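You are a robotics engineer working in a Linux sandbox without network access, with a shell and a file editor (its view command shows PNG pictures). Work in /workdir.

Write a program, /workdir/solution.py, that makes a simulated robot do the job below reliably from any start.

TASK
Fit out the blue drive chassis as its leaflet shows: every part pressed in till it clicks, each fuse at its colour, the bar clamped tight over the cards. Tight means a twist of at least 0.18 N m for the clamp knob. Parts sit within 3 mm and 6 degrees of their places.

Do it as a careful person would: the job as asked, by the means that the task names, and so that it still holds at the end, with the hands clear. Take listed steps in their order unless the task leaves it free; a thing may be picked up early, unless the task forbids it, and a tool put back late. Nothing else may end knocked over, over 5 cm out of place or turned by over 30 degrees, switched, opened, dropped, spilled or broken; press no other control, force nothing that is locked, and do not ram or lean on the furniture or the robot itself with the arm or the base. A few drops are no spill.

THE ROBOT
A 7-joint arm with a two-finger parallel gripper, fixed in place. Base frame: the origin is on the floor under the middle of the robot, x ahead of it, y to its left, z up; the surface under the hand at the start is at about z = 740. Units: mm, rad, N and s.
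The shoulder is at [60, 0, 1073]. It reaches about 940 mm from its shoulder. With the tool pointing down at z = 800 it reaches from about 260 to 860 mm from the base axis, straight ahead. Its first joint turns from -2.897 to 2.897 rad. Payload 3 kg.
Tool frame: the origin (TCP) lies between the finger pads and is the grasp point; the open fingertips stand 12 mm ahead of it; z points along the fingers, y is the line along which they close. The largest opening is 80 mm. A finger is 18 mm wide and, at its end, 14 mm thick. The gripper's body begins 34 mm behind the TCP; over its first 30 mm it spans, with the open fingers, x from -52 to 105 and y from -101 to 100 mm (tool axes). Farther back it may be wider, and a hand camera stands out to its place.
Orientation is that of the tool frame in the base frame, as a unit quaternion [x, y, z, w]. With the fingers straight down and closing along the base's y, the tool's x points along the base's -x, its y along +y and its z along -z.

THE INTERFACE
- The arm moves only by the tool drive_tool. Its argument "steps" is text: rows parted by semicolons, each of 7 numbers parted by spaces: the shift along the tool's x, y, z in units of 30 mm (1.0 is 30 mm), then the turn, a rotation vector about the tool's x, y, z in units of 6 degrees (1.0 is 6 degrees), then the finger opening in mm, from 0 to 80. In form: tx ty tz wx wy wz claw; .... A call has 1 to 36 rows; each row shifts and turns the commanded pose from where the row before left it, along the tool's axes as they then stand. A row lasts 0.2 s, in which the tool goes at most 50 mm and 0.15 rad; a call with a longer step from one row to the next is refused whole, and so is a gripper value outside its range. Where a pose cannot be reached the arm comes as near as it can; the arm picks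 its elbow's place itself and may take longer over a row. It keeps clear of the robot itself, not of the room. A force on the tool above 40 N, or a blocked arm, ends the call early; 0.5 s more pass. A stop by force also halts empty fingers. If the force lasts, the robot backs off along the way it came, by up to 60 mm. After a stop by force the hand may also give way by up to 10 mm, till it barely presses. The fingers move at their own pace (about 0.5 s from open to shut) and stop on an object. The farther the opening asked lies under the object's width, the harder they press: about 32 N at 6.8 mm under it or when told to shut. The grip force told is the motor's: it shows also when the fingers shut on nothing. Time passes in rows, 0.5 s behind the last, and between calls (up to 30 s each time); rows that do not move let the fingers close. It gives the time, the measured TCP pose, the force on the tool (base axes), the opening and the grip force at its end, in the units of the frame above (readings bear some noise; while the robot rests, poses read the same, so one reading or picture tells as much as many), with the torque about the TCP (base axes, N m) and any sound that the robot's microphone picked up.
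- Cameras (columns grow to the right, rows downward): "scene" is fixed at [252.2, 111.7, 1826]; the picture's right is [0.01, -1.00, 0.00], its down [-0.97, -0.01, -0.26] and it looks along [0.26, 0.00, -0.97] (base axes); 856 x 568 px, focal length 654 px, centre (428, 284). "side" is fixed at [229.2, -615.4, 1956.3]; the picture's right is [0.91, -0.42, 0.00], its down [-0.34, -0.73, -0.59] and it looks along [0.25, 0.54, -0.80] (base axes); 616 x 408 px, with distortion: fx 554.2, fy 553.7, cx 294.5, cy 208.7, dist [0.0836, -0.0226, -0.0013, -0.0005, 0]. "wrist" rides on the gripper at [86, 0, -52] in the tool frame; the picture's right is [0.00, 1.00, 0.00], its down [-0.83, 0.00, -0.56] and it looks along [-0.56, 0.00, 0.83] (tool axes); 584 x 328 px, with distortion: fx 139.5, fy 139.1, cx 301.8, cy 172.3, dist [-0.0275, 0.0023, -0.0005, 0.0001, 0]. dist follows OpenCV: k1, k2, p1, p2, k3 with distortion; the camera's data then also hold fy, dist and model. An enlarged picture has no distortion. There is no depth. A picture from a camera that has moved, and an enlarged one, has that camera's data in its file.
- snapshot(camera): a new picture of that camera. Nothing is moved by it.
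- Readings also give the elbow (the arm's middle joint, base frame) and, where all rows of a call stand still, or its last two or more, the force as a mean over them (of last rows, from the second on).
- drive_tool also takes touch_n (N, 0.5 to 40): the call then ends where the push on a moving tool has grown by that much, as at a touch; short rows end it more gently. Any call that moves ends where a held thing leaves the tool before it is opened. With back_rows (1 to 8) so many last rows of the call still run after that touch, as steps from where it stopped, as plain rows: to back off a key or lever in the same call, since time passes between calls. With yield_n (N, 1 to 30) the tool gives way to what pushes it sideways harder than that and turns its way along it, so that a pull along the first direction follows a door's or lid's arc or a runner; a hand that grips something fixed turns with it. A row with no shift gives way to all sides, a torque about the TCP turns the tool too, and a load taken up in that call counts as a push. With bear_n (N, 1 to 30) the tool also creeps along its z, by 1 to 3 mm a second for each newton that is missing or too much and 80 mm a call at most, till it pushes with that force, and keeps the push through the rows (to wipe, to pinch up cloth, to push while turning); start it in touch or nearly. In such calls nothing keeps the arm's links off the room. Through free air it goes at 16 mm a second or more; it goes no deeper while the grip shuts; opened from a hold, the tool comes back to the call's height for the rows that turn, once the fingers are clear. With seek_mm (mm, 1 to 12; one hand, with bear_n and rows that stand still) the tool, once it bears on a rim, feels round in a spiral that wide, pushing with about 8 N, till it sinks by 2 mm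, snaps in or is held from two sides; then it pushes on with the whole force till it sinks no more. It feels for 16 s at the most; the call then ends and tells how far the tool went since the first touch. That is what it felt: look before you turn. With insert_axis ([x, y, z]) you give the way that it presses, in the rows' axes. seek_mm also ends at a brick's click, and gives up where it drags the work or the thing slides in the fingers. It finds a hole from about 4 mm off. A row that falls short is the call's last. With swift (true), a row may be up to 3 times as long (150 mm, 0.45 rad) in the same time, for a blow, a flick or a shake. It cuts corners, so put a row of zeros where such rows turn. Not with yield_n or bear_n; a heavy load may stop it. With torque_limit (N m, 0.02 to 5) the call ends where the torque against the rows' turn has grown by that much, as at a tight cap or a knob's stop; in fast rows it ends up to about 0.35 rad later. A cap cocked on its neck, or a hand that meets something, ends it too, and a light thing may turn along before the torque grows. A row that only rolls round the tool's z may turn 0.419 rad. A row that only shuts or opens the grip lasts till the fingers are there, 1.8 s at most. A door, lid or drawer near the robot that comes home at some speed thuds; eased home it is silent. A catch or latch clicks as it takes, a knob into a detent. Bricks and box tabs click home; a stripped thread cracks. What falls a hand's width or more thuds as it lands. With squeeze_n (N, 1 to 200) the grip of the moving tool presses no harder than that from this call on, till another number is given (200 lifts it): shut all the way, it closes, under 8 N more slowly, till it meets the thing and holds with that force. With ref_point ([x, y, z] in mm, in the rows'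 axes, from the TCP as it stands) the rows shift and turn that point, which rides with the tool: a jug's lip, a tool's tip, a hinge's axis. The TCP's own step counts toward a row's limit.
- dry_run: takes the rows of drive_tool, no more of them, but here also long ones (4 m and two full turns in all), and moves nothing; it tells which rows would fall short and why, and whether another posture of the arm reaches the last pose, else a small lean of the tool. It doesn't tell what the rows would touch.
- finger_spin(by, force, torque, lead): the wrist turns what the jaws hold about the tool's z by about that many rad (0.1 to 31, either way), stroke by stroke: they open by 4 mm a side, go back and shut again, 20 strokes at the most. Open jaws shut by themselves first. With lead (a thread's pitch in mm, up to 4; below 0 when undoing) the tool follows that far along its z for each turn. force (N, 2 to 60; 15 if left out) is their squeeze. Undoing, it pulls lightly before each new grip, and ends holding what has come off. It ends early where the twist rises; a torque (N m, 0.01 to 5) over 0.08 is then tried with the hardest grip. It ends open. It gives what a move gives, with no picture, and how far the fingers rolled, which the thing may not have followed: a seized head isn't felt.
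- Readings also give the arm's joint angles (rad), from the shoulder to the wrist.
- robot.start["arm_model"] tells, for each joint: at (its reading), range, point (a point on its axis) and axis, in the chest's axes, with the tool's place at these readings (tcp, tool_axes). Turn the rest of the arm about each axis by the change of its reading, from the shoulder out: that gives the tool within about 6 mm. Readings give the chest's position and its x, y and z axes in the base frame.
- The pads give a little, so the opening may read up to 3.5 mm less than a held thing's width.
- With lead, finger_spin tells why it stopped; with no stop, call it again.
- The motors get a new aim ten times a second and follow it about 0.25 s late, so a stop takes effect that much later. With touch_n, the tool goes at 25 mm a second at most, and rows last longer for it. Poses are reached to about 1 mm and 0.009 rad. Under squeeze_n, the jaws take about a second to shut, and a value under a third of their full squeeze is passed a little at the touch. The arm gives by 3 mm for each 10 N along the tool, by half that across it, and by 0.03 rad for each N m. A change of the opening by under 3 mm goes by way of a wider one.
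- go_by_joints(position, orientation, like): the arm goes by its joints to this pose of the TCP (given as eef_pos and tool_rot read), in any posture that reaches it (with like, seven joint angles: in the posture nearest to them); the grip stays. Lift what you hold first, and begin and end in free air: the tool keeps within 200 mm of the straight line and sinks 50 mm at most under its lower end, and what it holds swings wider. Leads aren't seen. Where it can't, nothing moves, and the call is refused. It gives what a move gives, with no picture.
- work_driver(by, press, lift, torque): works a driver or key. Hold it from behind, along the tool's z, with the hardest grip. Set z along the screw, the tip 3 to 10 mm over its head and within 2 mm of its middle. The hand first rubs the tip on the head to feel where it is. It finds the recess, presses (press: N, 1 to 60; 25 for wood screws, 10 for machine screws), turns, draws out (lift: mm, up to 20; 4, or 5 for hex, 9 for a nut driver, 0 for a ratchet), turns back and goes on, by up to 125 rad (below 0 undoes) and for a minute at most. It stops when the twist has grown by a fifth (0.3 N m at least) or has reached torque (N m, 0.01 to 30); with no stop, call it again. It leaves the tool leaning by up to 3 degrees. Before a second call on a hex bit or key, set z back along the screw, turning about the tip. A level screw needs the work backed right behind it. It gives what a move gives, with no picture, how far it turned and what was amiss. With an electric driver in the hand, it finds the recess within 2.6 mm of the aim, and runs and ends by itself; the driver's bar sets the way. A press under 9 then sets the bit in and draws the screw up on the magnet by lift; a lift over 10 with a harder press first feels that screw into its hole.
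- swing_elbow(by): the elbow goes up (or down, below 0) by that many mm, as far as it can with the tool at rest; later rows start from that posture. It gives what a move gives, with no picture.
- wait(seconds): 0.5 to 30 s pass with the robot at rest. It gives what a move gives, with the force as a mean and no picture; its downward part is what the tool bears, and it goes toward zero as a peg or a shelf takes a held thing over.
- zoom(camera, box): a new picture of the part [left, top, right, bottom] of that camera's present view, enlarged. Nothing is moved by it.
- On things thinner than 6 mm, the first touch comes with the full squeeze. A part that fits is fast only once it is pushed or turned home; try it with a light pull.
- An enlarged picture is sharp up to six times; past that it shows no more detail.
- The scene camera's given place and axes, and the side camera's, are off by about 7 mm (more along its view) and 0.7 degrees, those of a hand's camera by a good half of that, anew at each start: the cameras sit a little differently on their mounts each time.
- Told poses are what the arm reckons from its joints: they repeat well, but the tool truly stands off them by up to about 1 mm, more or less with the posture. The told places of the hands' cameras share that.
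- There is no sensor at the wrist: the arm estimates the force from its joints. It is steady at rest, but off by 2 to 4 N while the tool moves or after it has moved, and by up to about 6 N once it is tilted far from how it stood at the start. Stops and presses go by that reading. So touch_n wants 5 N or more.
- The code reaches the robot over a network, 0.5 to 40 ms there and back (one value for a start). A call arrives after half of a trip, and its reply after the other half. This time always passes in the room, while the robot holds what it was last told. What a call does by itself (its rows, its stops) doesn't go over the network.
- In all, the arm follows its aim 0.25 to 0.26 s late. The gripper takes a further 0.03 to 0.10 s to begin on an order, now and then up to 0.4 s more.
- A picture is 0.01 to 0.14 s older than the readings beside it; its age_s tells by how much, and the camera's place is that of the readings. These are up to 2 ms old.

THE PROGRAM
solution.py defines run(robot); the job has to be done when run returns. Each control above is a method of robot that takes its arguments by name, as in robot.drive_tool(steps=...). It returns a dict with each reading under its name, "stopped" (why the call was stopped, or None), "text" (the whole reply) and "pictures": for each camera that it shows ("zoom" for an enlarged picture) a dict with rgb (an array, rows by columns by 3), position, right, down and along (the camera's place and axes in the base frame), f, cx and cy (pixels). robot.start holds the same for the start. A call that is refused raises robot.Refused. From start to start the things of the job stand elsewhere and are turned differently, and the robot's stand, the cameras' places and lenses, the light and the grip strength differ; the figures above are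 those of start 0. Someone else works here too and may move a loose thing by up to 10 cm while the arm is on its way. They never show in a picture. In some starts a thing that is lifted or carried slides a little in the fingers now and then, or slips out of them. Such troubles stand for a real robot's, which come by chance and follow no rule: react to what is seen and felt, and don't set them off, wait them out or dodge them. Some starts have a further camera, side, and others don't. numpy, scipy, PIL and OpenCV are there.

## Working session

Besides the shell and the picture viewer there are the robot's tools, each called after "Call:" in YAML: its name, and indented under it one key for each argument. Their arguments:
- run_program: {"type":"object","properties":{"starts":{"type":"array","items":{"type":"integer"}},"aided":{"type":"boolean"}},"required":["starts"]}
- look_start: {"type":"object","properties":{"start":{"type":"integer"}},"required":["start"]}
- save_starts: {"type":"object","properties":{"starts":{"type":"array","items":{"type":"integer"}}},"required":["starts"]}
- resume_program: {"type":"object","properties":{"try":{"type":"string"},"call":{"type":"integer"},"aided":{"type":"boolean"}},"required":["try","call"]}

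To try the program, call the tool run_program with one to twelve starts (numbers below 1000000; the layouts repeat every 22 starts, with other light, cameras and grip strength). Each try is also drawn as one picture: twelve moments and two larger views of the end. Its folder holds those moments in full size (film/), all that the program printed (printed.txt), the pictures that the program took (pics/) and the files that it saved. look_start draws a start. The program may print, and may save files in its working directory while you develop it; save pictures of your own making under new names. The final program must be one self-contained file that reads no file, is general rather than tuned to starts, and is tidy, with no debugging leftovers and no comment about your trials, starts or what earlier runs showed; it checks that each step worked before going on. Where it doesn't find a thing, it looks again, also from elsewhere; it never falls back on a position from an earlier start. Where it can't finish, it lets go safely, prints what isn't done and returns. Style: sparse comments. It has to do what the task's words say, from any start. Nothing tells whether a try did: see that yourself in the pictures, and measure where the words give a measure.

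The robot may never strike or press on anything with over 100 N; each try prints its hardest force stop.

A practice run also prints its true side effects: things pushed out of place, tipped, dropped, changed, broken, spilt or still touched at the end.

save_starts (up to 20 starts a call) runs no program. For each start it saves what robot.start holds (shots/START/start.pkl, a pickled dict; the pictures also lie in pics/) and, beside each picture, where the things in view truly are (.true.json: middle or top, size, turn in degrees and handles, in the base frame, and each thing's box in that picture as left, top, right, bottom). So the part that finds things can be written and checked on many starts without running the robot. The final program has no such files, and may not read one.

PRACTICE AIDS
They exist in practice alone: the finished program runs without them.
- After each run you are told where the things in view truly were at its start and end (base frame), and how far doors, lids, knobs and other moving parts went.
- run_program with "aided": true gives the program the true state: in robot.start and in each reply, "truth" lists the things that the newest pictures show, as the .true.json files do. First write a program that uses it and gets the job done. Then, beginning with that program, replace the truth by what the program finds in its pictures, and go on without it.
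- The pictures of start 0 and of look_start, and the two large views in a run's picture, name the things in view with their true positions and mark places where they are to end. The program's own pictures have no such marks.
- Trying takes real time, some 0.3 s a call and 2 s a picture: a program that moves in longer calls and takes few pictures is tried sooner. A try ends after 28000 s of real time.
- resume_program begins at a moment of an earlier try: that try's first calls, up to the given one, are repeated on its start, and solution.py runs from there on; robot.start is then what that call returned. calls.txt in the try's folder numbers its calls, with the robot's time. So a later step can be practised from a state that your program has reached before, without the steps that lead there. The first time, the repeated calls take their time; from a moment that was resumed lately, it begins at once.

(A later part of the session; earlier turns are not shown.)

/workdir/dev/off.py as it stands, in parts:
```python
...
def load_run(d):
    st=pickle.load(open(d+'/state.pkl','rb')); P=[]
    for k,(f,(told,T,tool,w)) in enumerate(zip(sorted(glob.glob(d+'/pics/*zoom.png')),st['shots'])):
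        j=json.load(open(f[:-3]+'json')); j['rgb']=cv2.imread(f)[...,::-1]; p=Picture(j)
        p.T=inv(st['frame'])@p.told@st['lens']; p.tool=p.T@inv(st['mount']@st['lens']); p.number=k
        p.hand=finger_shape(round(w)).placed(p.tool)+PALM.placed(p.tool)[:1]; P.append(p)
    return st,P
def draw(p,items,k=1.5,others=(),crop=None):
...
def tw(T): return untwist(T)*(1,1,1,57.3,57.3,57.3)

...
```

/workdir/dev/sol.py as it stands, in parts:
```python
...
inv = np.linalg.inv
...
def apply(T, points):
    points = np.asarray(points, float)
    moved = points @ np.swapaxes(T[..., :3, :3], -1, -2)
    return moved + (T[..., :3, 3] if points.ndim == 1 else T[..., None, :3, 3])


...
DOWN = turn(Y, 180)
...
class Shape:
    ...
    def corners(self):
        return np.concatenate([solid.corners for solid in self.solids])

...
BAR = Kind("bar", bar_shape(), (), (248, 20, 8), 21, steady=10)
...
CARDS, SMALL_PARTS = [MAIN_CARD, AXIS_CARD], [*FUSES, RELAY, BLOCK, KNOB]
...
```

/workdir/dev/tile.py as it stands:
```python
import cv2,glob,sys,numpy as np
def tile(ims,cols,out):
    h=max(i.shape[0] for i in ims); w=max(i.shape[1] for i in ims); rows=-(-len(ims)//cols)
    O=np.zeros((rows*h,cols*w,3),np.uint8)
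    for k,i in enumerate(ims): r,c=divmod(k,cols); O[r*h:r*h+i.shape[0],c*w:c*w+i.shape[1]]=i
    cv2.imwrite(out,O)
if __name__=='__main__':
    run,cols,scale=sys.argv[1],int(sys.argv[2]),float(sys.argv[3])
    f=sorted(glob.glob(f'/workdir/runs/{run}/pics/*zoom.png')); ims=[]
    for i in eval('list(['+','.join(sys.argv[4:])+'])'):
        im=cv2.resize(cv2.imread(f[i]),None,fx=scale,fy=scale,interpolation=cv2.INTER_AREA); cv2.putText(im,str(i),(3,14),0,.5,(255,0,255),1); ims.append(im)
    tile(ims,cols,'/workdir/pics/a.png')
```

Call:
run_program:
  starts: [2,6,8,10]

```text
start 2: the program ran to its end; ended at 1599 s after 1056 calls; force stops 0; side effects: none; picture: runs/015_start2/film.png
truly, at the start (base frame, mm): retaining bar middle [541.0, 241.0, 756.0], turned -74.0 degrees; main card middle [673.0, 552.0, 788.0], turned -102.0 degrees; axis card middle [685.0, 608.0, 788.0], turned -102.0 degrees; axis card middle [660.0, 490.0, 788.0], turned -102.0 degrees; axis card middle [679.0, 578.0, 788.0], turned -102.0 degrees; axis card middle [666.0, 520.0, 788.0], turned -102.0 degrees; yellow fuse middle [610.0, 10.0, 763.0], turned -90.0 degrees; green fuse middle [517.0, -86.0, 744.0], turned 7.0 degrees; orange fuse middle [610.0, 56.0, 763.0], turned -90.0 degrees; relay middle [726.0, -106.0, 758.0], turned 61.0 degrees; relay middle [930.0, -45.0, 758.0], turned 110.0 degrees; terminal block middle [484.0, -29.0, 754.0], turned 108.0 degrees; terminal block middle [819.0, 26.0, 754.0], turned -46.0 degrees; terminal block middle [677.0, 105.0, 754.0], turned 34.0 degrees; terminal block middle [940.0, 13.0, 754.0], turned -79.0 degrees; clamp knob middle [437.0, 452.0, 748.0], turned 118.0 degrees
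truly, at the end (base frame, mm): retaining bar middle [751.0, 275.0, 844.0], turned -90.0 degrees; main card middle [750.0, 340.0, 798.0], turned -90.0 degrees; axis card middle [750.0, 240.0, 797.0], turned -90.0 degrees; axis card middle [401.0, 567.0, 748.0], turned 148.0 degrees; axis card middle [750.0, 273.0, 798.0], turned -89.0 degrees; axis card middle [750.0, 305.0, 797.0], turned -90.0 degrees; yellow fuse middle [653.0, 400.0, 769.0], turned -90.0 degrees; green fuse middle [653.0, 373.0, 770.0], turned -90.0 degrees; orange fuse middle [653.0, 346.0, 769.0], turned 90.0 degrees; relay middle [653.0, 308.0, 771.0], turned -90.0 degrees; relay middle [652.0, 264.0, 772.0], turned 90.0 degrees; terminal block middle [652.0, 227.0, 768.0], turned 90.0 degrees; terminal block middle [652.0, 173.0, 768.0], turned -89.0 degrees; terminal block middle [652.0, 200.0, 768.0], turned -90.0 degrees; terminal block middle [652.0, 146.0, 768.0], turned 90.0 degrees; clamp knob middle [423.0, 409.0, 748.0], turned -56.0 degrees
570 s: no free way to a place
620 s: the axis card is no longer where it was
621 s: the axis card is no longer where it was
623 s: the axis card is no longer where it was
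624 s: the axis card is no longer where it was
626 s: the axis card is no longer where it was
628 s: the axis card is no longer where it was
635 s: the axis card is no longer where it was
gave up on the axis card
653 s: no free way to a place
780 s: the fingers did not get hold of the yellow fuse
826 s: the fingers did not get hold of the yellow fuse
1506 s: no free way to a place
1510 s: no free way to a place
1514 s: no free way to a place
1518 s: no free way to a place
1522 s: no free way to a place
1527 s: no free way to a place
1534 s: no free way to a place
1539 s: no free way to a place
1545 s: no free way to a place
gave up on the knob
1549 s: no free way to a place
1554 s: no free way to a place
1559 s: no free way to a place
1564 s: no free way to a place
1570 s: no free way to a place
1576 s: no free way to a place
1581 s: no free way to a place
1587 s: no free way to a place
1593 s: no free way to a place
gave up on the knob
The chassis is fitted out.

start 6: the program ran to its end; ended at 1693 s after 900 calls; force stops 3, the hardest at 46 N; side effects: none; picture: runs/015_start6/film.png
truly, at the start (base frame, mm): retaining bar middle [571.0, 86.0, 756.0], turned -91.0 degrees; main card middle [576.0, 326.0, 788.0], turned -68.0 degrees; axis card middle [554.0, 379.0, 788.0], turned -68.0 degrees; axis card middle [599.0, 268.0, 788.0], turned -68.0 degrees; axis card middle [565.0, 351.0, 788.0], turned -68.0 degrees; axis card middle [588.0, 296.0, 788.0], turned -68.0 degrees; yellow fuse middle [619.0, -197.0, 763.0], turned -94.0 degrees; green fuse middle [682.0, -315.0, 744.0], turned -5.0 degrees; orange fuse middle [622.0, -151.0, 763.0], turned -94.0 degrees; relay middle [877.0, -183.0, 758.0], turned -169.0 degrees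; relay middle [482.0, -20.0, 758.0], turned -161.0 degrees; terminal block middle [849.0, -242.0, 754.0], turned -168.0 degrees; terminal block middle [508.0, -183.0, 754.0], turned -7.0 degrees; terminal block middle [434.0, -41.0, 754.0], turned 161.0 degrees; terminal block middle [575.0, -86.0, 754.0], turned -89.0 degrees; clamp knob middle [815.0, 366.0, 748.0], turned 98.0 degrees
truly, at the end (base frame, mm): retaining bar middle [750.0, 74.0, 844.0], turned 90.0 degrees; main card middle [751.0, 139.0, 797.0], turned -90.0 degrees; axis card middle [751.0, 8.0, 797.0], turned -90.0 degrees; axis card middle [750.0, 73.0, 797.0], turned -90.0 degrees; axis card middle [750.0, 41.0, 797.0], turned -90.0 degrees; axis card middle [751.0, 105.0, 797.0], turned -90.0 degrees; yellow fuse middle [652.0, 200.0, 770.0], turned 90.0 degrees; green fuse middle [653.0, 173.0, 769.0], turned 90.0 degrees; orange fuse middle [652.0, 146.0, 769.0], turned -90.0 degrees; relay middle [652.0, 64.0, 772.0], turned 90.0 degrees; relay middle [653.0, 108.0, 772.0], turned -90.0 degrees; terminal block middle [652.0, -54.0, 768.0], turned -90.0 degrees; terminal block middle [652.0, -27.0, 768.0], turned 90.0 degrees; terminal block middle [652.0, 0.0, 768.0], turned 90.0 degrees; terminal block middle [652.0, 27.0, 768.0], turned 90.0 degrees; clamp knob middle [750.0, -37.0, 856.0], turned 110.0 degrees
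509 s: no free way to a place
701 s: the orange fuse is no longer where it was
1499 s: the arm was stopped in row 2: the force on the tool passed its limit at 40 N (the readings are from after the stop); the commanded pose is now the measured one
no knob was found where it can be taken
The chassis is fitted out.

start 8: the program ran to its end; ended at 4681 s after 2624 calls; force stops 6, the hardest at 49 N; side effects: none; picture: runs/015_start8/film.png
truly, at the start (base frame, mm): retaining bar middle [557.0, -230.0, 756.0], turned -137.0 degrees; main card middle [726.0, -48.0, 788.0], turned -169.0 degrees; axis card middle [782.0, -37.0, 788.0], turned -169.0 degrees; axis card middle [665.0, -60.0, 788.0], turned -169.0 degrees; axis card middle [753.0, -43.0, 788.0], turned -169.0 degrees; axis card middle [694.0, -54.0, 788.0], turned -169.0 degrees; yellow fuse middle [417.0, -462.0, 763.0], turned -134.0 degrees; green fuse middle [335.0, -556.0, 744.0], turned -153.0 degrees; orange fuse middle [449.0, -429.0, 763.0], turned -134.0 degrees; relay middle [438.0, -170.0, 758.0], turned -160.0 degrees; relay middle [467.0, -712.0, 758.0], turned -115.0 degrees; terminal block middle [450.0, -662.0, 754.0], turned 116.0 degrees; terminal block middle [572.0, -638.0, 754.0], turned 72.0 degrees; terminal block middle [309.0, -398.0, 754.0], turned 13.0 degrees; terminal block middle [348.0, -303.0, 754.0], turned -77.0 degrees; clamp knob middle [771.0, -190.0, 748.0], turned -62.0 degrees
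truly, at the end (base frame, mm): retaining bar middle [689.0, -371.0, 844.0], turned -135.0 degrees; main card middle [735.0, -326.0, 798.0], turned -135.0 degrees; axis card middle [711.0, -351.0, 798.0], turned -134.0 degrees; axis card middle [653.0, -455.0, 799.0], turned 1.0 degrees; axis card middle [642.0, -401.0, 785.0], turned 134.0 degrees; axis card middle [732.0, -78.0, 774.0], turned 66.0 degrees; yellow fuse middle [401.0, -498.0, 761.0], turned -102.0 degrees; green fuse middle [520.0, -107.0, 744.0], turned -15.0 degrees; orange fuse middle [465.0, -521.0, 761.0], turned 24.0 degrees; relay middle [644.0, -278.0, 772.0], turned 45.0 degrees; relay middle [612.0, -310.0, 772.0], turned -135.0 degrees; terminal block middle [567.0, -355.0, 768.0], turned 45.0 degrees; terminal block middle [548.0, -374.0, 768.0], turned 44.0 degrees; terminal block middle [529.0, -393.0, 768.0], turned -136.0 degrees; terminal block middle [586.0, -336.0, 768.0], turned -135.0 degrees; clamp knob middle [769.0, -292.0, 856.0], turned -10.0 degrees
236 s: the fingers did not get hold of the main card
251 s: the fingers did not get hold of the main card
443 s: no free way to a place
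696 s: the axis card did not go in
1019 s: the axis card did not go in
1186 s: the axis card did not go in
1342 s: the axis card did not go in
1507 s: the axis card did not go in
1660 s: the axis card did not go in
1783 s: the axis card did not go in
gave up on the axis card
1960 s: the axis card did not go in
2096 s: the axis card did not go in
2248 s: the axis card did not go in
no axis card was found where it can be taken
no axis card was found where it can be taken
2745 s: the yellow fuse is no longer where it was
gave up on the yellow fuse
gave up on the green fuse
3100 s: the orange fuse is no longer where it was
3207 s: the orange fuse slipped out of the fingers
gave up on the orange fuse
3873 s: the knob slipped out of the fingers
no knob was found where it can be taken
no knob was found where it can be taken
The chassis is fitted out.

start 10: the program ran to its end; ended at 1277 s after 680 calls; force stops 0; side effects: none; picture: runs/015_start10/film.png
truly, at the start (base frame, mm): retaining bar middle [549.0, 186.0, 756.0], turned -83.0 degrees; main card middle [568.0, 416.0, 788.0], turned -76.0 degrees; axis card middle [554.0, 471.0, 788.0], turned -76.0 degrees; axis card middle [583.0, 355.0, 788.0], turned -76.0 degrees; axis card middle [561.0, 442.0, 788.0], turned -76.0 degrees; axis card middle [576.0, 384.0, 788.0], turned -76.0 degrees; yellow fuse middle [598.0, -90.0, 763.0], turned -92.0 degrees; green fuse middle [596.0, -136.0, 763.0], turned -92.0 degrees; orange fuse middle [537.0, -38.0, 744.0], turned -31.0 degrees; relay middle [826.0, -169.0, 758.0], turned -127.0 degrees; relay middle [725.0, -213.0, 758.0], turned 177.0 degrees; terminal block middle [485.0, -190.0, 754.0], turned -69.0 degrees; terminal block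 middle [460.0, 74.0, 754.0], turned -88.0 degrees; terminal block middle [536.0, -95.0, 754.0], turned 19.0 degrees; terminal block middle [474.0, 29.0, 754.0], turned -68.0 degrees; clamp knob middle [686.0, 437.0, 748.0], turned 104.0 degrees
truly, at the end (base frame, mm): retaining bar middle [750.0, 176.0, 844.0], turned 90.0 degrees; main card middle [749.0, 239.0, 797.0], turned -90.0 degrees; axis card middle [750.0, 141.0, 798.0], turned -90.0 degrees; axis card middle [750.0, 172.0, 797.0], turned -90.0 degrees; axis card middle [750.0, 108.0, 797.0], turned -90.0 degrees; axis card middle [751.0, 205.0, 797.0], turned -90.0 degrees; yellow fuse middle [651.0, 300.0, 770.0], turned -90.0 degrees; green fuse middle [669.0, 272.0, 769.0], turned -90.0 degrees; orange fuse middle [651.0, 246.0, 770.0], turned -90.0 degrees; relay middle [652.0, 208.0, 772.0], turned -90.0 degrees; relay middle [652.0, 163.0, 772.0], turned 90.0 degrees; terminal block middle [652.0, 73.0, 768.0], turned -90.0 degrees; terminal block middle [652.0, 100.0, 768.0], turned -91.0 degrees; terminal block middle [652.0, 127.0, 768.0], turned 90.0 degrees; terminal block middle [652.0, 46.0, 768.0], turned -90.0 degrees; clamp knob middle [750.0, 287.0, 856.0], turned -81.0 degrees
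no green fuse was found where it can be taken
The chassis is fitted out.
```

```bash
cd /workdir; cat > dev/lg.py <<'E'
import sys,re,glob
run=sys.argv[1]; a=float(sys.argv[2]) if len(sys.argv)>2 else 0; b=float(sys.argv[3]) if len(sys.argv)>3 else 1e9; mode=sys.argv[4] if len(sys.argv)>4 else 'a'
t=0
for l in open(f'/workdir/runs/{run}/log.txt'):
    l=l.rstrip()
    if not l.startswith('#'):
        t=float(l.split()[0])
    if a<=t<=b and (mode!='n' or l.startswith('#')):
        if mode!='q': l=re.sub(r' q \[[^]]*\]','',l)
        l=re.sub(r'np.float64\(([^)]*)\)',r'\1',l); l=re.sub(r' +',' ',l).replace('[ ','[').replace(' ]',']')
        l=l.replace('; the commanded pose is now the measured one','').replace('terminal block','TB')
        if not l.startswith('#'): l=re.sub(r'(-?\d+\.\d)\d+',r'\1',l) if mode!='q' else l
        print((f'{t:.0f} ' if mode=='n' else '')+l[:230])
E
python3 dev/lg.py 015_start2 440 660 n; python3 dev/lg.py 015_start2 560 575 q
```

```text
446 # sought to -1.95 True
449 # seated 85 [0.17 -0.86 0.07 -0.06 0.24 0.39] 149 0.89
449 # DONE axis card 73.87
449 # plan axis card [-22.36 334.21 80.46] cost 15.26 home False tilt 32.24 opening 52.0 [-0. -4. -2.22]
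454 # sight 86 axis card [0.74 -0.76 -0.01 -0.3 -0.03 -0.15] 262 0.88
460 # in hand 87 axis card [-2.18 0.1 2.61 -0.22 0.93 0.18] merit 0.48 moved 3.51
460 # deliver 9.98 False [-47.5 219.55 90.] 0.0 30.98
464 # in hand 88 axis card [-0.1 0.06 -0.07 -0.14 0.23 0.17] merit 0.53 moved 0.48
468 # set down -0.07
484 # confirm axis card [-47.58 220.09 79.67] 0.02
484 # examine [-47.58 220.09 79.67] [('axis card', 0.85, 0.03)] [89, 90, 91]
494 # examine [-48.13 215.7 80.19] [('axis card', 0.78, 0.03)] [89, 90, 92, 93, 91]
494 # found axis card [-48.27 215.76 80.15] up [-0. 0.06 1.] yaw -12.38 merit 0.78
494 # plan axis card [-48.27 215.76 80.15] cost 0.68 home True tilt 0.0 opening 24.81 [-0. 0. -1.15]
504 # sight 94 axis card [0.22 -0.34 0.02 -0.09 -0.3 0.08] 160 0.96
511 # in hand 95 axis card [-3.46 0.12 -1.62 -0.14 45.7 0.36] merit 0.37 moved 67.07
511 # deliver 10.72 False [-47.5 219.55 90.] 0.0 45.49
515 # in hand 96 axis card [4.99 0.27 -1.76 -0.27 -42.83 0.57] merit 0.42 moved 56.8
515 # deliver 0.48 True [41.5 -32. 99.] 0.0 2.54
522 # in hand 97 axis card [-2.84 0.32 4.29 -0.32 -0.92 0.11] merit 0.68 moved 6.41
522 # deliver 0.05 True [41.5 -32. 99.] 0.0 1.84
524 # in hand 98 axis card [-0.06 0.11 0.04 -0.02 0.04 -0.19] merit 0.79 moved 0.25
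524 # chassis [-0.23 -0.19 -0.08 -0.01 -0.02 -0.03] 0.8
527 # pushed to 3.84 False
536 # sought to -3.37 True
539 # seated 99 [0.04 -1.02 0. 0.02 -0.06 0.17] 151 0.91
539 # DONE axis card 86.76
539 # plan axis card [-240.01 197.05 11.46] cost 25.7 home False tilt 39.63 opening 48.87 [0. 9.99 -8.6]
546 # sight 100 axis card [-0.68 -0.06 0.15 0.21 -0.06 -0.04] 144 0.83
552 # in hand 101 axis card [0.16 0.02 0.37 -0. -0.75 0.02] merit 0.16 moved 1.2
552 # deliver 11.66 False [-28.2 307.46 90.] 0.0 50.35
561 # in hand 102 axis card [-0.36 0.02 1.99 -0.09 44.51 0.04] merit 0.32 moved 56.26
561 # deliver 31.6 False [-192.08 265.43 11.] 90.0 5.1
570 # in hand 103 axis card [8.21 0.02 -2.4 0.02 44.66 -0.01] merit 0.26 moved 58.76
570 # deliver None None [-238.27 188.07 11.52] 89.63 50.37
570 # TROUBLE no free way to a place
570 # deliver None None [-238.27 188.07 11.52] 89.63 50.37
581 # confirm axis card [-240.01 197.05 11.46] -0.09
581 # examine [-240.01 197.05 11.46] [('axis card', 0.04, 0.04)] [104, 105, 106]
593 # spots blue [[-198, 242, 16], [-207, 257, 16], [-189, 227, 12], [-189, 257, 7], [-207, 227, 27], [-93, 149, 25]]
593 # examine [-198.01 242.05 15.99] [('axis card', 0.86, 0.2)] [104, 106, 105]
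593 # found axis card [-198.26 242.54 10.95] up [-0. 1. -0.] yaw 112.1 merit 0.86
593 # plan axis card [-198.26 242.54 10.95] cost 34.47 home False tilt 5.21 opening 52.0 [0. 2.64 -4.9]
597 # sight 111 axis card [-0.06 -0.02 -0.16 0.15 -0.1 0.14] 153 0.98
602 # in hand 112 axis card [0.57 0.22 0.11 -0.01 0.14 0.09] merit 0.61 moved 0.73
602 # deliver 32.2 False [-192.12 265.45 16.17] 84.0 1.02
605 # in hand 113 axis card [0.24 0.23 -0.23 0.01 -0.21 -0.18] merit 0.7 moved 0.47
607 # set down 0.88
616 # confirm axis card [-199.78 270.02 15.29] 0.85
616 # found axis card [-198.54 270.01 11.2] up [0. 1. -0.] yaw 60.77 merit 0.85
616 # plan axis card [-198.54 270.01 11.2] cost 16.02 home False tilt 40.28 opening 52.0 [0. 6.13 -4.01]
620 # sight 117 axis card [-1.49 0.04 6.54 -0. -0.03 0.] 154 0.01
620 # TROUBLE the axis card is no longer where it was
620 # confirm axis card [-198.54 270.01 11.2] 0.85
620 # found axis card [-198.5 270.01 10.93] up [0. 1. -0.01] yaw 60.77 merit 0.85
620 # plan axis card [-198.5 270.01 10.93] cost 20.03 home False tilt 40.38 opening 52.0 [0. 6.13 -4.01]
621 # sight 118 axis card [-2.17 0.05 6.44 0. 0.05 -0.] 152 0.01
621 # TROUBLE the axis card is no longer where it was
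621 # confirm axis card [-198.5 270.01 10.93] 0.85
621 # found axis card [-198.5 270.01 10.92] up [0. 1. -0.01] yaw 60.77 merit 0.85
621 # plan axis card [-198.5 270.01 10.92] cost 24.03 home False tilt 40.38 opening 52.0 [0. 6.13 -4.01]
623 # sight 119 axis card [-2.17 0.05 6.38 0. -0.01 0.] 152 0.01
623 # TROUBLE the axis card is no longer where it was
623 # confirm axis card [-198.5 270.01 10.92] 0.85
623 # found axis card [-198.5 270.01 10.92] up [0. 1. -0.01] yaw 60.77 merit 0.85
623 # plan axis card [-198.5 270.01 10.92] cost 28.03 home False tilt 40.38 opening 52.0 [0. 6.13 -4.01]
624 # sight 120 axis card [-2.17 0.05 6.43 0. 0.06 -0.] 152 0.01
624 # TROUBLE the axis card is no longer where it was
624 # confirm axis card [-198.5 270.01 10.92] 0.85
624 # found axis card [-198.5 270.01 10.92] up [0. 1. -0.01] yaw 60.77 merit 0.85
624 # plan axis card [-198.5 270.01 10.92] cost 32.03 home False tilt 40.39 opening 52.0 [0. 6.13 -4.01]
626 # sight 121 axis card [-2.17 0.05 6.39 0. -0.01 0.] 152 0.01
626 # TROUBLE the axis card is no longer where it was
626 # confirm axis card [-198.5 270.01 10.92] 0.85
626 # found axis card [-198.5 270.01 10.91] up [0. 1. -0.01] yaw 60.77 merit 0.85
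626 # plan axis card [-198.5 270.01 10.91] cost 34.48 home False tilt 5.39 opening 52.0 [0. 2.64 -4.9]
628 # sight 122 axis card [3.02 0.01 2.32 -0. 0. -0.] 158 0.0
628 # TROUBLE the axis card is no longer where it was
628 # confirm axis card [-198.5 270.01 10.91] 0.85
628 # found axis card [-198.5 270.01 10.92] up [0. 1. -0.01] yaw 60.77 merit 0.85
628 # plan axis card [-198.5 270.01 10.92] cost 34.7 home False tilt 5.39 opening 52.0 [0. 2.64 -4.9]
635 # sight 123 axis card [-0. 0. -0.12 -0.09 0.52 0.32] 280 0.15
635 # TROUBLE the axis card is no longer where it was
635 # TROUBLE gave up on the axis card
635 # DONE axis card 104.68
635 # confirm axis card [-198.5 270.01 10.92] 0.85
635 # found axis card [-198.5 270.01 10.91] up [0. 1. -0.01] yaw 60.77 merit 0.85
635 # plan yellow fuse [-98.79 -264.98 28.53] cost 0.01 home True tilt 0.28 opening 20.9 [-0. 0. -5.75]
643 # sight 124 yellow fuse [-0.62 0. -0.02 -0.04 0.01 0.23] 77 0.99
648 # in hand 125 yellow fuse [0.87 -0.09 -0.87 0.04 0.47 -0.] merit 0.33 moved 1.45
648 # deliver 0.48 True [-56.5 125. 45.4] 0.0 0.28
653 # in hand 126 yellow fuse [8.37 -0.09 1.89 0.1 44.54 -0.06] merit 0.37 moved 28.4
653 # deliver None None [-98.85 -264.97 39.28] 0.28 45.32
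653 # TROUBLE no free way to a place
653 # deliver None None [-98.85 -264.97 39.28] 0.28 45.32
560.8 [-29.88 296.47 130.84] tilt [49.13 -10.65] yaw 77.2 err [0.59 -0.63 0.27] F [-2.0, 0.2, -0.4] w 43.9 20.4 q [0.211, 1.168, 0.75, 1.316, 0.131, 0.215, -1.115]
# in hand 102 axis card [-0.36 0.02 1.99 -0.09 44.51 0.04] merit 0.32 moved 56.26
# deliver 31.6 False [-192.08 265.43 11.] 90.0 5.1
564.2 [-30.48 297.28 130.94] tilt [49.11 -10.69] yaw 77.5 err [-0.22 0.39 0.28] F [-0.8, -0.4, -0.8] w 43.9 21.1 q [0.445, 1.04, 0.433, 1.26, 0.794, 0.318, -1.503] out of reach, approached as far as the arm can: row 1
569.6 [-200.1 270.08 72.9] tilt [-2.45 -4.42] yaw -30.0 err [-0.25 0.19 0.34] F [-0.3, 0.3, -1.8] w 43.9 20.6 q [1.381, 0.927, -0.599, 1.525, 0.517, 0.843, 1.155]
# in hand 103 axis card [8.21 0.02 -2.4 0.02 44.66 -0.01] merit 0.26 moved 58.76
# deliver None None [-238.27 188.07 11.52] 89.63 50.37
# TROUBLE no free way to a place
# deliver None None [-238.27 188.07 11.52] 89.63 50.37
```

```bash
cd /workdir; python3 dev/lg.py 015_start2 165 445 n | cut -c1-140 | grep -v "chassis \[" ; python3 dev/tile.py 015_start2 4 0.62 "87,88,95,96,101,102,103,112,117,123,125,126"
```

```text
170 # examine [27. -382. 20.81] [('relay', 0.94, 0.08), ('knob', 0.25, 0.0)] [43, 44, 45]
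170 # found relay [16.55 -381.72 21.84] up [-0. 0. 1.] yaw 150.71 merit 0.94
178 # examine [-171. 131. 13.06] [('relay', -0.15, 0.02), ('knob', 0.86, 0.35)] [46, 47, 41]
178 # found knob [-176.17 134.28 11.43] up [-0. -0. 1.] yaw 20.12 merit 0.86
178 # plan main card [-34.9 276.19 80.48] cost 6.57 home True tilt 11.68 opening 52.0 [-0. -1.22 -2.26]
186 # sight 48 main card [0.34 -0.1 0.3 -0.58 0.01 0.05] 206 0.89
191 # in hand 49 main card [-2.02 0.17 1.45 -0.33 0.42 0.04] merit 0.55 moved 2.59
191 # deliver 2.63 True [41.5 64. 99.] 0.0 10.28
196 # in hand 50 main card [1.47 0.21 -0.78 -0.47 -0.63 -0.] merit 0.63 moved 1.82
200 # pushed to 3.14 False
210 # sought to -2.18 True
213 # seated 51 [-0.83 0.3 0.65 0.01 -0.43 0.81] 195 0.76
213 # DONE main card 42.37
213 # plan axis card [-48.06 217.01 80.65] cost 4.43 home True tilt 0.0 opening 16.39 [-0. 0. -1.15]
223 # sight 52 axis card [0.48 -0.58 -0.03 0.37 0.43 0.11] 158 0.93
232 # in hand 53 axis card [-8.53 0.17 9.59 -0.23 -16.46 0.13] merit 0.44 moved 36.44
232 # deliver 45.22 False [-200. 270. 84.] 0.0 16.31
237 # in hand 54 axis card [-0.15 0.05 0.35 -0.01 -1.41 -0.01] merit 0.5 moved 2.58
245 # set down -0.18
253 # confirm axis card [-200.18 269.73 74.55] -0.93
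253 # examine [-200.18 269.73 74.55] [('axis card', -0.46, 0.02)] [55, 56, 57]
263 # spots blue [[-233, 198, 15], [-251, 195, 14], [-62, 150, 18], [-80, 153, 18], [-98, 153, 23]]
266 # examine [-233.18 197.73 14.84] [('axis card', 0.85, 0.25)] [63, 62, 55]
266 # found axis card [-240.01 197.05 11.46] up [-0. 1. 0.01] yaw 10.97 merit 0.85
266 # plan axis card [-41.64 246.19 80.52] cost 1.36 home True tilt 5.42 opening 23.8 [-0.61 0. -2.18]
274 # sight 64 axis card [-0.12 -0.31 0. 0.04 -0.34 0.03] 156 0.89
280 # in hand 65 axis card [0.04 0.07 0.07 -0.01 -0.57 0.04] merit 0.42 moved 0.87
280 # deliver 0.23 True [41.5 32. 99.] 0.0 4.78
284 # in hand 66 axis card [-0.11 0.2 0.15 0.02 0. 0.17] merit 0.48 moved 0.36
288 # pushed to 3.1 False
296 # sought to -3.29 True
298 # seated 67 [0.01 -1.32 -0.7 0.16 -0.15 -0.03] 152 0.9
298 # DONE axis card 55.56
298 # plan axis card [-28.63 304.91 80.51] cost 13.71 home False tilt 22.5 opening 52.0 [-0. -2.39 -2.57]
306 # sight 68 axis card [-0.18 -0.44 0.21 -0.37 -0.09 -0.21] 270 0.87
312 # in hand 69 axis card [2.25 0.11 -1.63 -0.26 -0.89 0.15] merit 0.48 moved 2.86
312 # deliver 9.5 False [-47.5 219.55 90.] 0.0 19.26
313 # in hand 70 axis card [-2.29 0.32 2.06 -0.6 1.09 -0.01] merit 0.62 moved 3.33
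313 # deliver 9.53 False [-47.5 219.55 90.] 0.0 20.37
315 # in hand 71 axis card [0.5 0.14 -0.43 -0.15 -0.32 -0.11] merit 0.72 moved 0.77
320 # set down 10.04
334 # confirm axis card [-48.07 220.31 90.08] -0.01
334 # examine [-48.07 220.31 90.08] [('axis card', 0.86, 0.04)] [72, 73, 74]
334 # found axis card [-47.65 215.85 80.3] up [-0. 0.06 1.] yaw -12.38 merit 0.86
334 # plan axis card [-47.65 215.85 80.3] cost 0.71 home True tilt 0.0 opening 24.83 [-0. 0. -1.15]
340 # sight 75 axis card [0.29 -0.52 -0.01 -0.2 0.69 0.08] 157 0.96
346 # in hand 76 axis card [-3.37 0.11 -1.78 -0.15 44.44 0.29] merit 0.38 moved 66.24
346 # deliver 10.66 False [-47.5 219.55 90.] 0.0 44.76
350 # in hand 77 axis card [0.35 0.41 5.43 -0.12 -30.11 0.53] merit 0.41 moved 48.4
350 # deliver 2.11 True [41.5 0. 99.] 0.0 14.5
356 # in hand 78 axis card [0.15 0.15 0.35 -0.35 1.1 0.12] merit 0.63 moved 2.02
363 # pushed to 19.98 False
371 # sought to -3.15 False
380 # pressed 8.67 False
390 # pressed 8.19 False
395 # pressed 7.03 False
403 # confirm axis card [20.85 -0.94 86.44] 0.09
403 # examine [20.85 -0.94 86.44] [('axis card', 0.79, 0.12)] [79, 81, 80]
403 # found axis card [20.26 -0.93 93.53] up [0.62 0.01 0.78] yaw -1.03 merit 0.79
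403 # plan axis card [20.26 -0.93 93.53] cost 1.85 home True tilt 38.35 opening 19.8 [-0. 0. -2.15]
411 # sight 82 axis card [-0.26 0.19 0.06 0.01 0.47 0.01] 147 0.92
418 # in hand 83 axis card [-0. 0.36 0.04 -0.21 -0.98 0.39] merit 0.56 moved 1.73
418 # deliver 0.02 True [41.5 0. 99.] 0.0 0.96
422 # in hand 84 axis card [0.14 0.25 0.09 0.11 -0.62 0.1] merit 0.7 moved 0.86
431 # pushed to 2.42 False
```

View /workdir/pics/a.png

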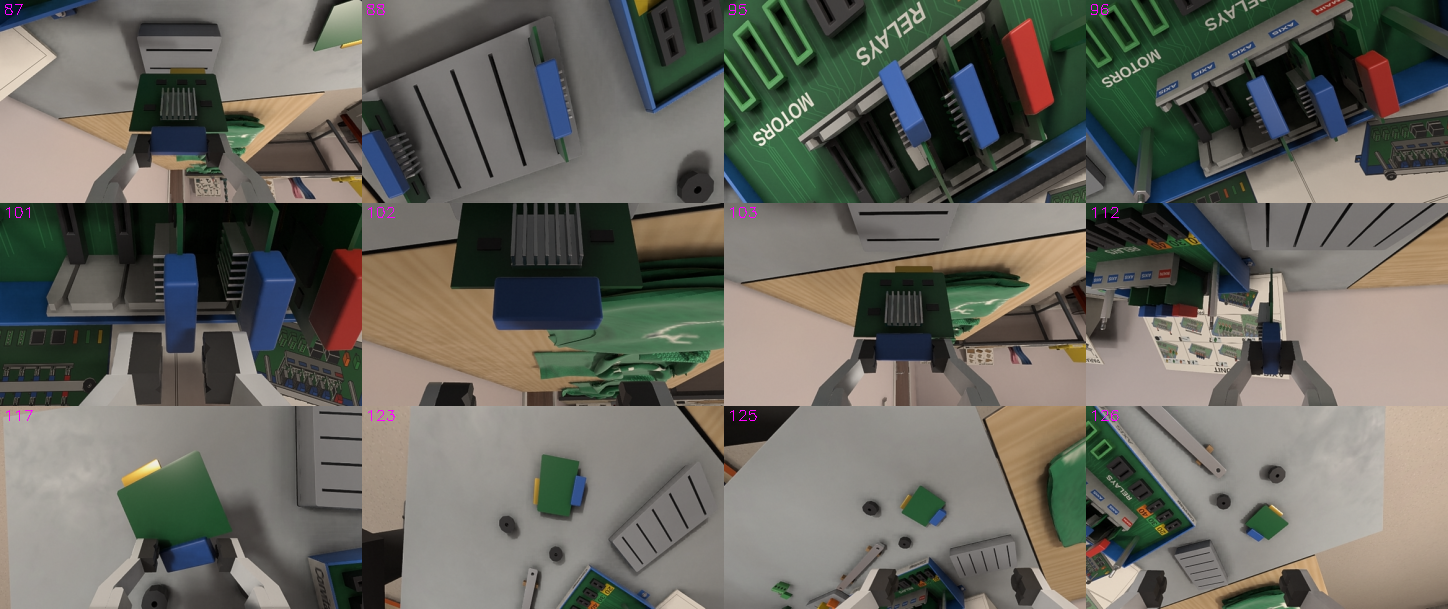

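```bash
cd /workdir; ls runs/015_start2/pics | head -5; sed -i "s#f=sorted(glob.glob(f'/workdir/runs/{run}/pics/\*zoom.png'))#f=sorted(glob.glob(f'/workdir/runs/{run}/pics/*zoom.png'),key=lambda s:int(s.split('/')[-1].split('_')[0]))#" dev/tile.py; sed -i "s#sorted(glob.glob(d+'/pics/\*zoom.png'))#sorted(glob.glob(d+'/pics/*zoom.png'),key=lambda s:int(s.split('/')[-1].split('_')[0]))#" dev/off.py; python3 dev/tile.py 015_start2 4 0.68 "49,52,53,54,65,69,70,76,77,78,101,102,117,123,125,126"
```

```text
000_scene.json
000_scene.png
000_side.json
000_side.png
000_wrist.json
```

View /workdir/pics/a.png

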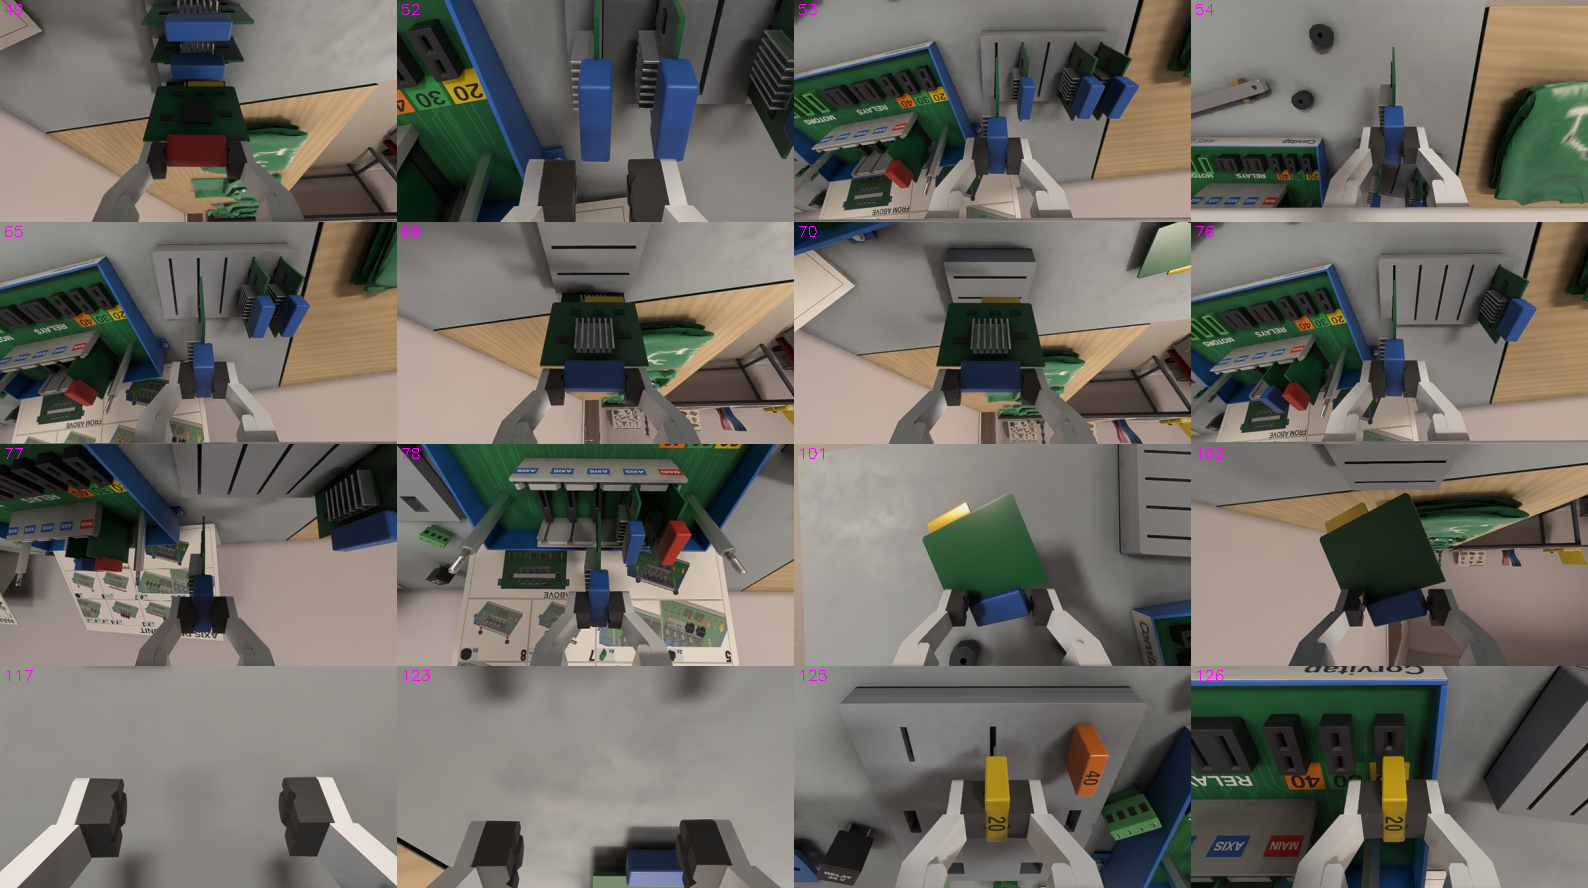

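```bash
cd /workdir/dev; cat > v_hand.py <<'E'
from off import *
import sys
d='/workdir/runs/'+sys.argv[1]; st,P=load_run(d); K={k.name:k for k in SMALL_PARTS+CARDS+[BAR]}
print(tw(st['lens']))
ims=[]
for n in eval('['+sys.argv[2]+']'):
    for m,name,T in st['inhand']:
        if m==n:
            p=P[n]; print(n,name,tw(inv(p.tool)@T@DOWN))
            im=draw(p,[(K[name].shape,T)],k=1.6,crop=(apply(T,K[name].shape.corners.mean(0)),190)); cv2.putText(im,str(n),(3,14),0,.5,(255,0,255),1); ims.append(im)
tile(ims,4,'/workdir/pics/a.png')
E
python3 v_hand.py 015_start2 49,50,53,65,66,76,125,126; grep "frame" ../runs/015_start2/log.txt
```

```text
[-2.24 -0.97 -5.58 -0.06 -0.03  0.31]
49 main card [-3.75  0.16  0.2   7.81  8.33 89.75]
50 main card [-2.28  0.37 -0.62  6.94  8.21 89.74]
53 axis card [ -8.48   0.16   8.63  -0.23 -16.31   0.13]
65 axis card [-0.17  0.06 -2.37 -0.01  4.78  0.04]
66 axis card [-0.28  0.26 -2.23 -0.01  4.78  0.21]
76 axis card [-3.43  0.11 -2.4  -0.15 44.76  0.29]
125 yellow fuse [ 1.49 -0.08 -6.84  0.04  0.27 -0.  ]
126 yellow fuse [ 4.6  -0.16 -4.01  0.13 45.04 -0.08]
#   frame [711.37 279.83 737.28  -0.    -0.02   0.41] lens [ 0.11  0.08 -0.74  0.5   0.11  0.07]
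#   frame [709.57 276.93 738.1   -0.05  -0.15   0.24] lens [-2.57 -2.76 -2.69  0.    0.04  0.31]
#   frame [709.57 276.92 741.24  -0.04  -0.16   0.26] lens [-2.55 -1.09 -5.31 -0.03  0.03  0.3 ]
#   frame [709.57 276.87 741.42  -0.05  -0.16   0.2 ] lens [-2.34 -1.06 -5.37 -0.05 -0.04  0.37]
#   frame [709.54 276.85 741.56  -0.02  -0.13   0.21] lens [-2.35 -0.77 -5.48  0.01 -0.03  0.42]
#   frame [709.59 276.97 741.59   0.03  -0.15   0.15] lens [-2.24 -0.97 -5.58 -0.1  -0.05  0.53]
```

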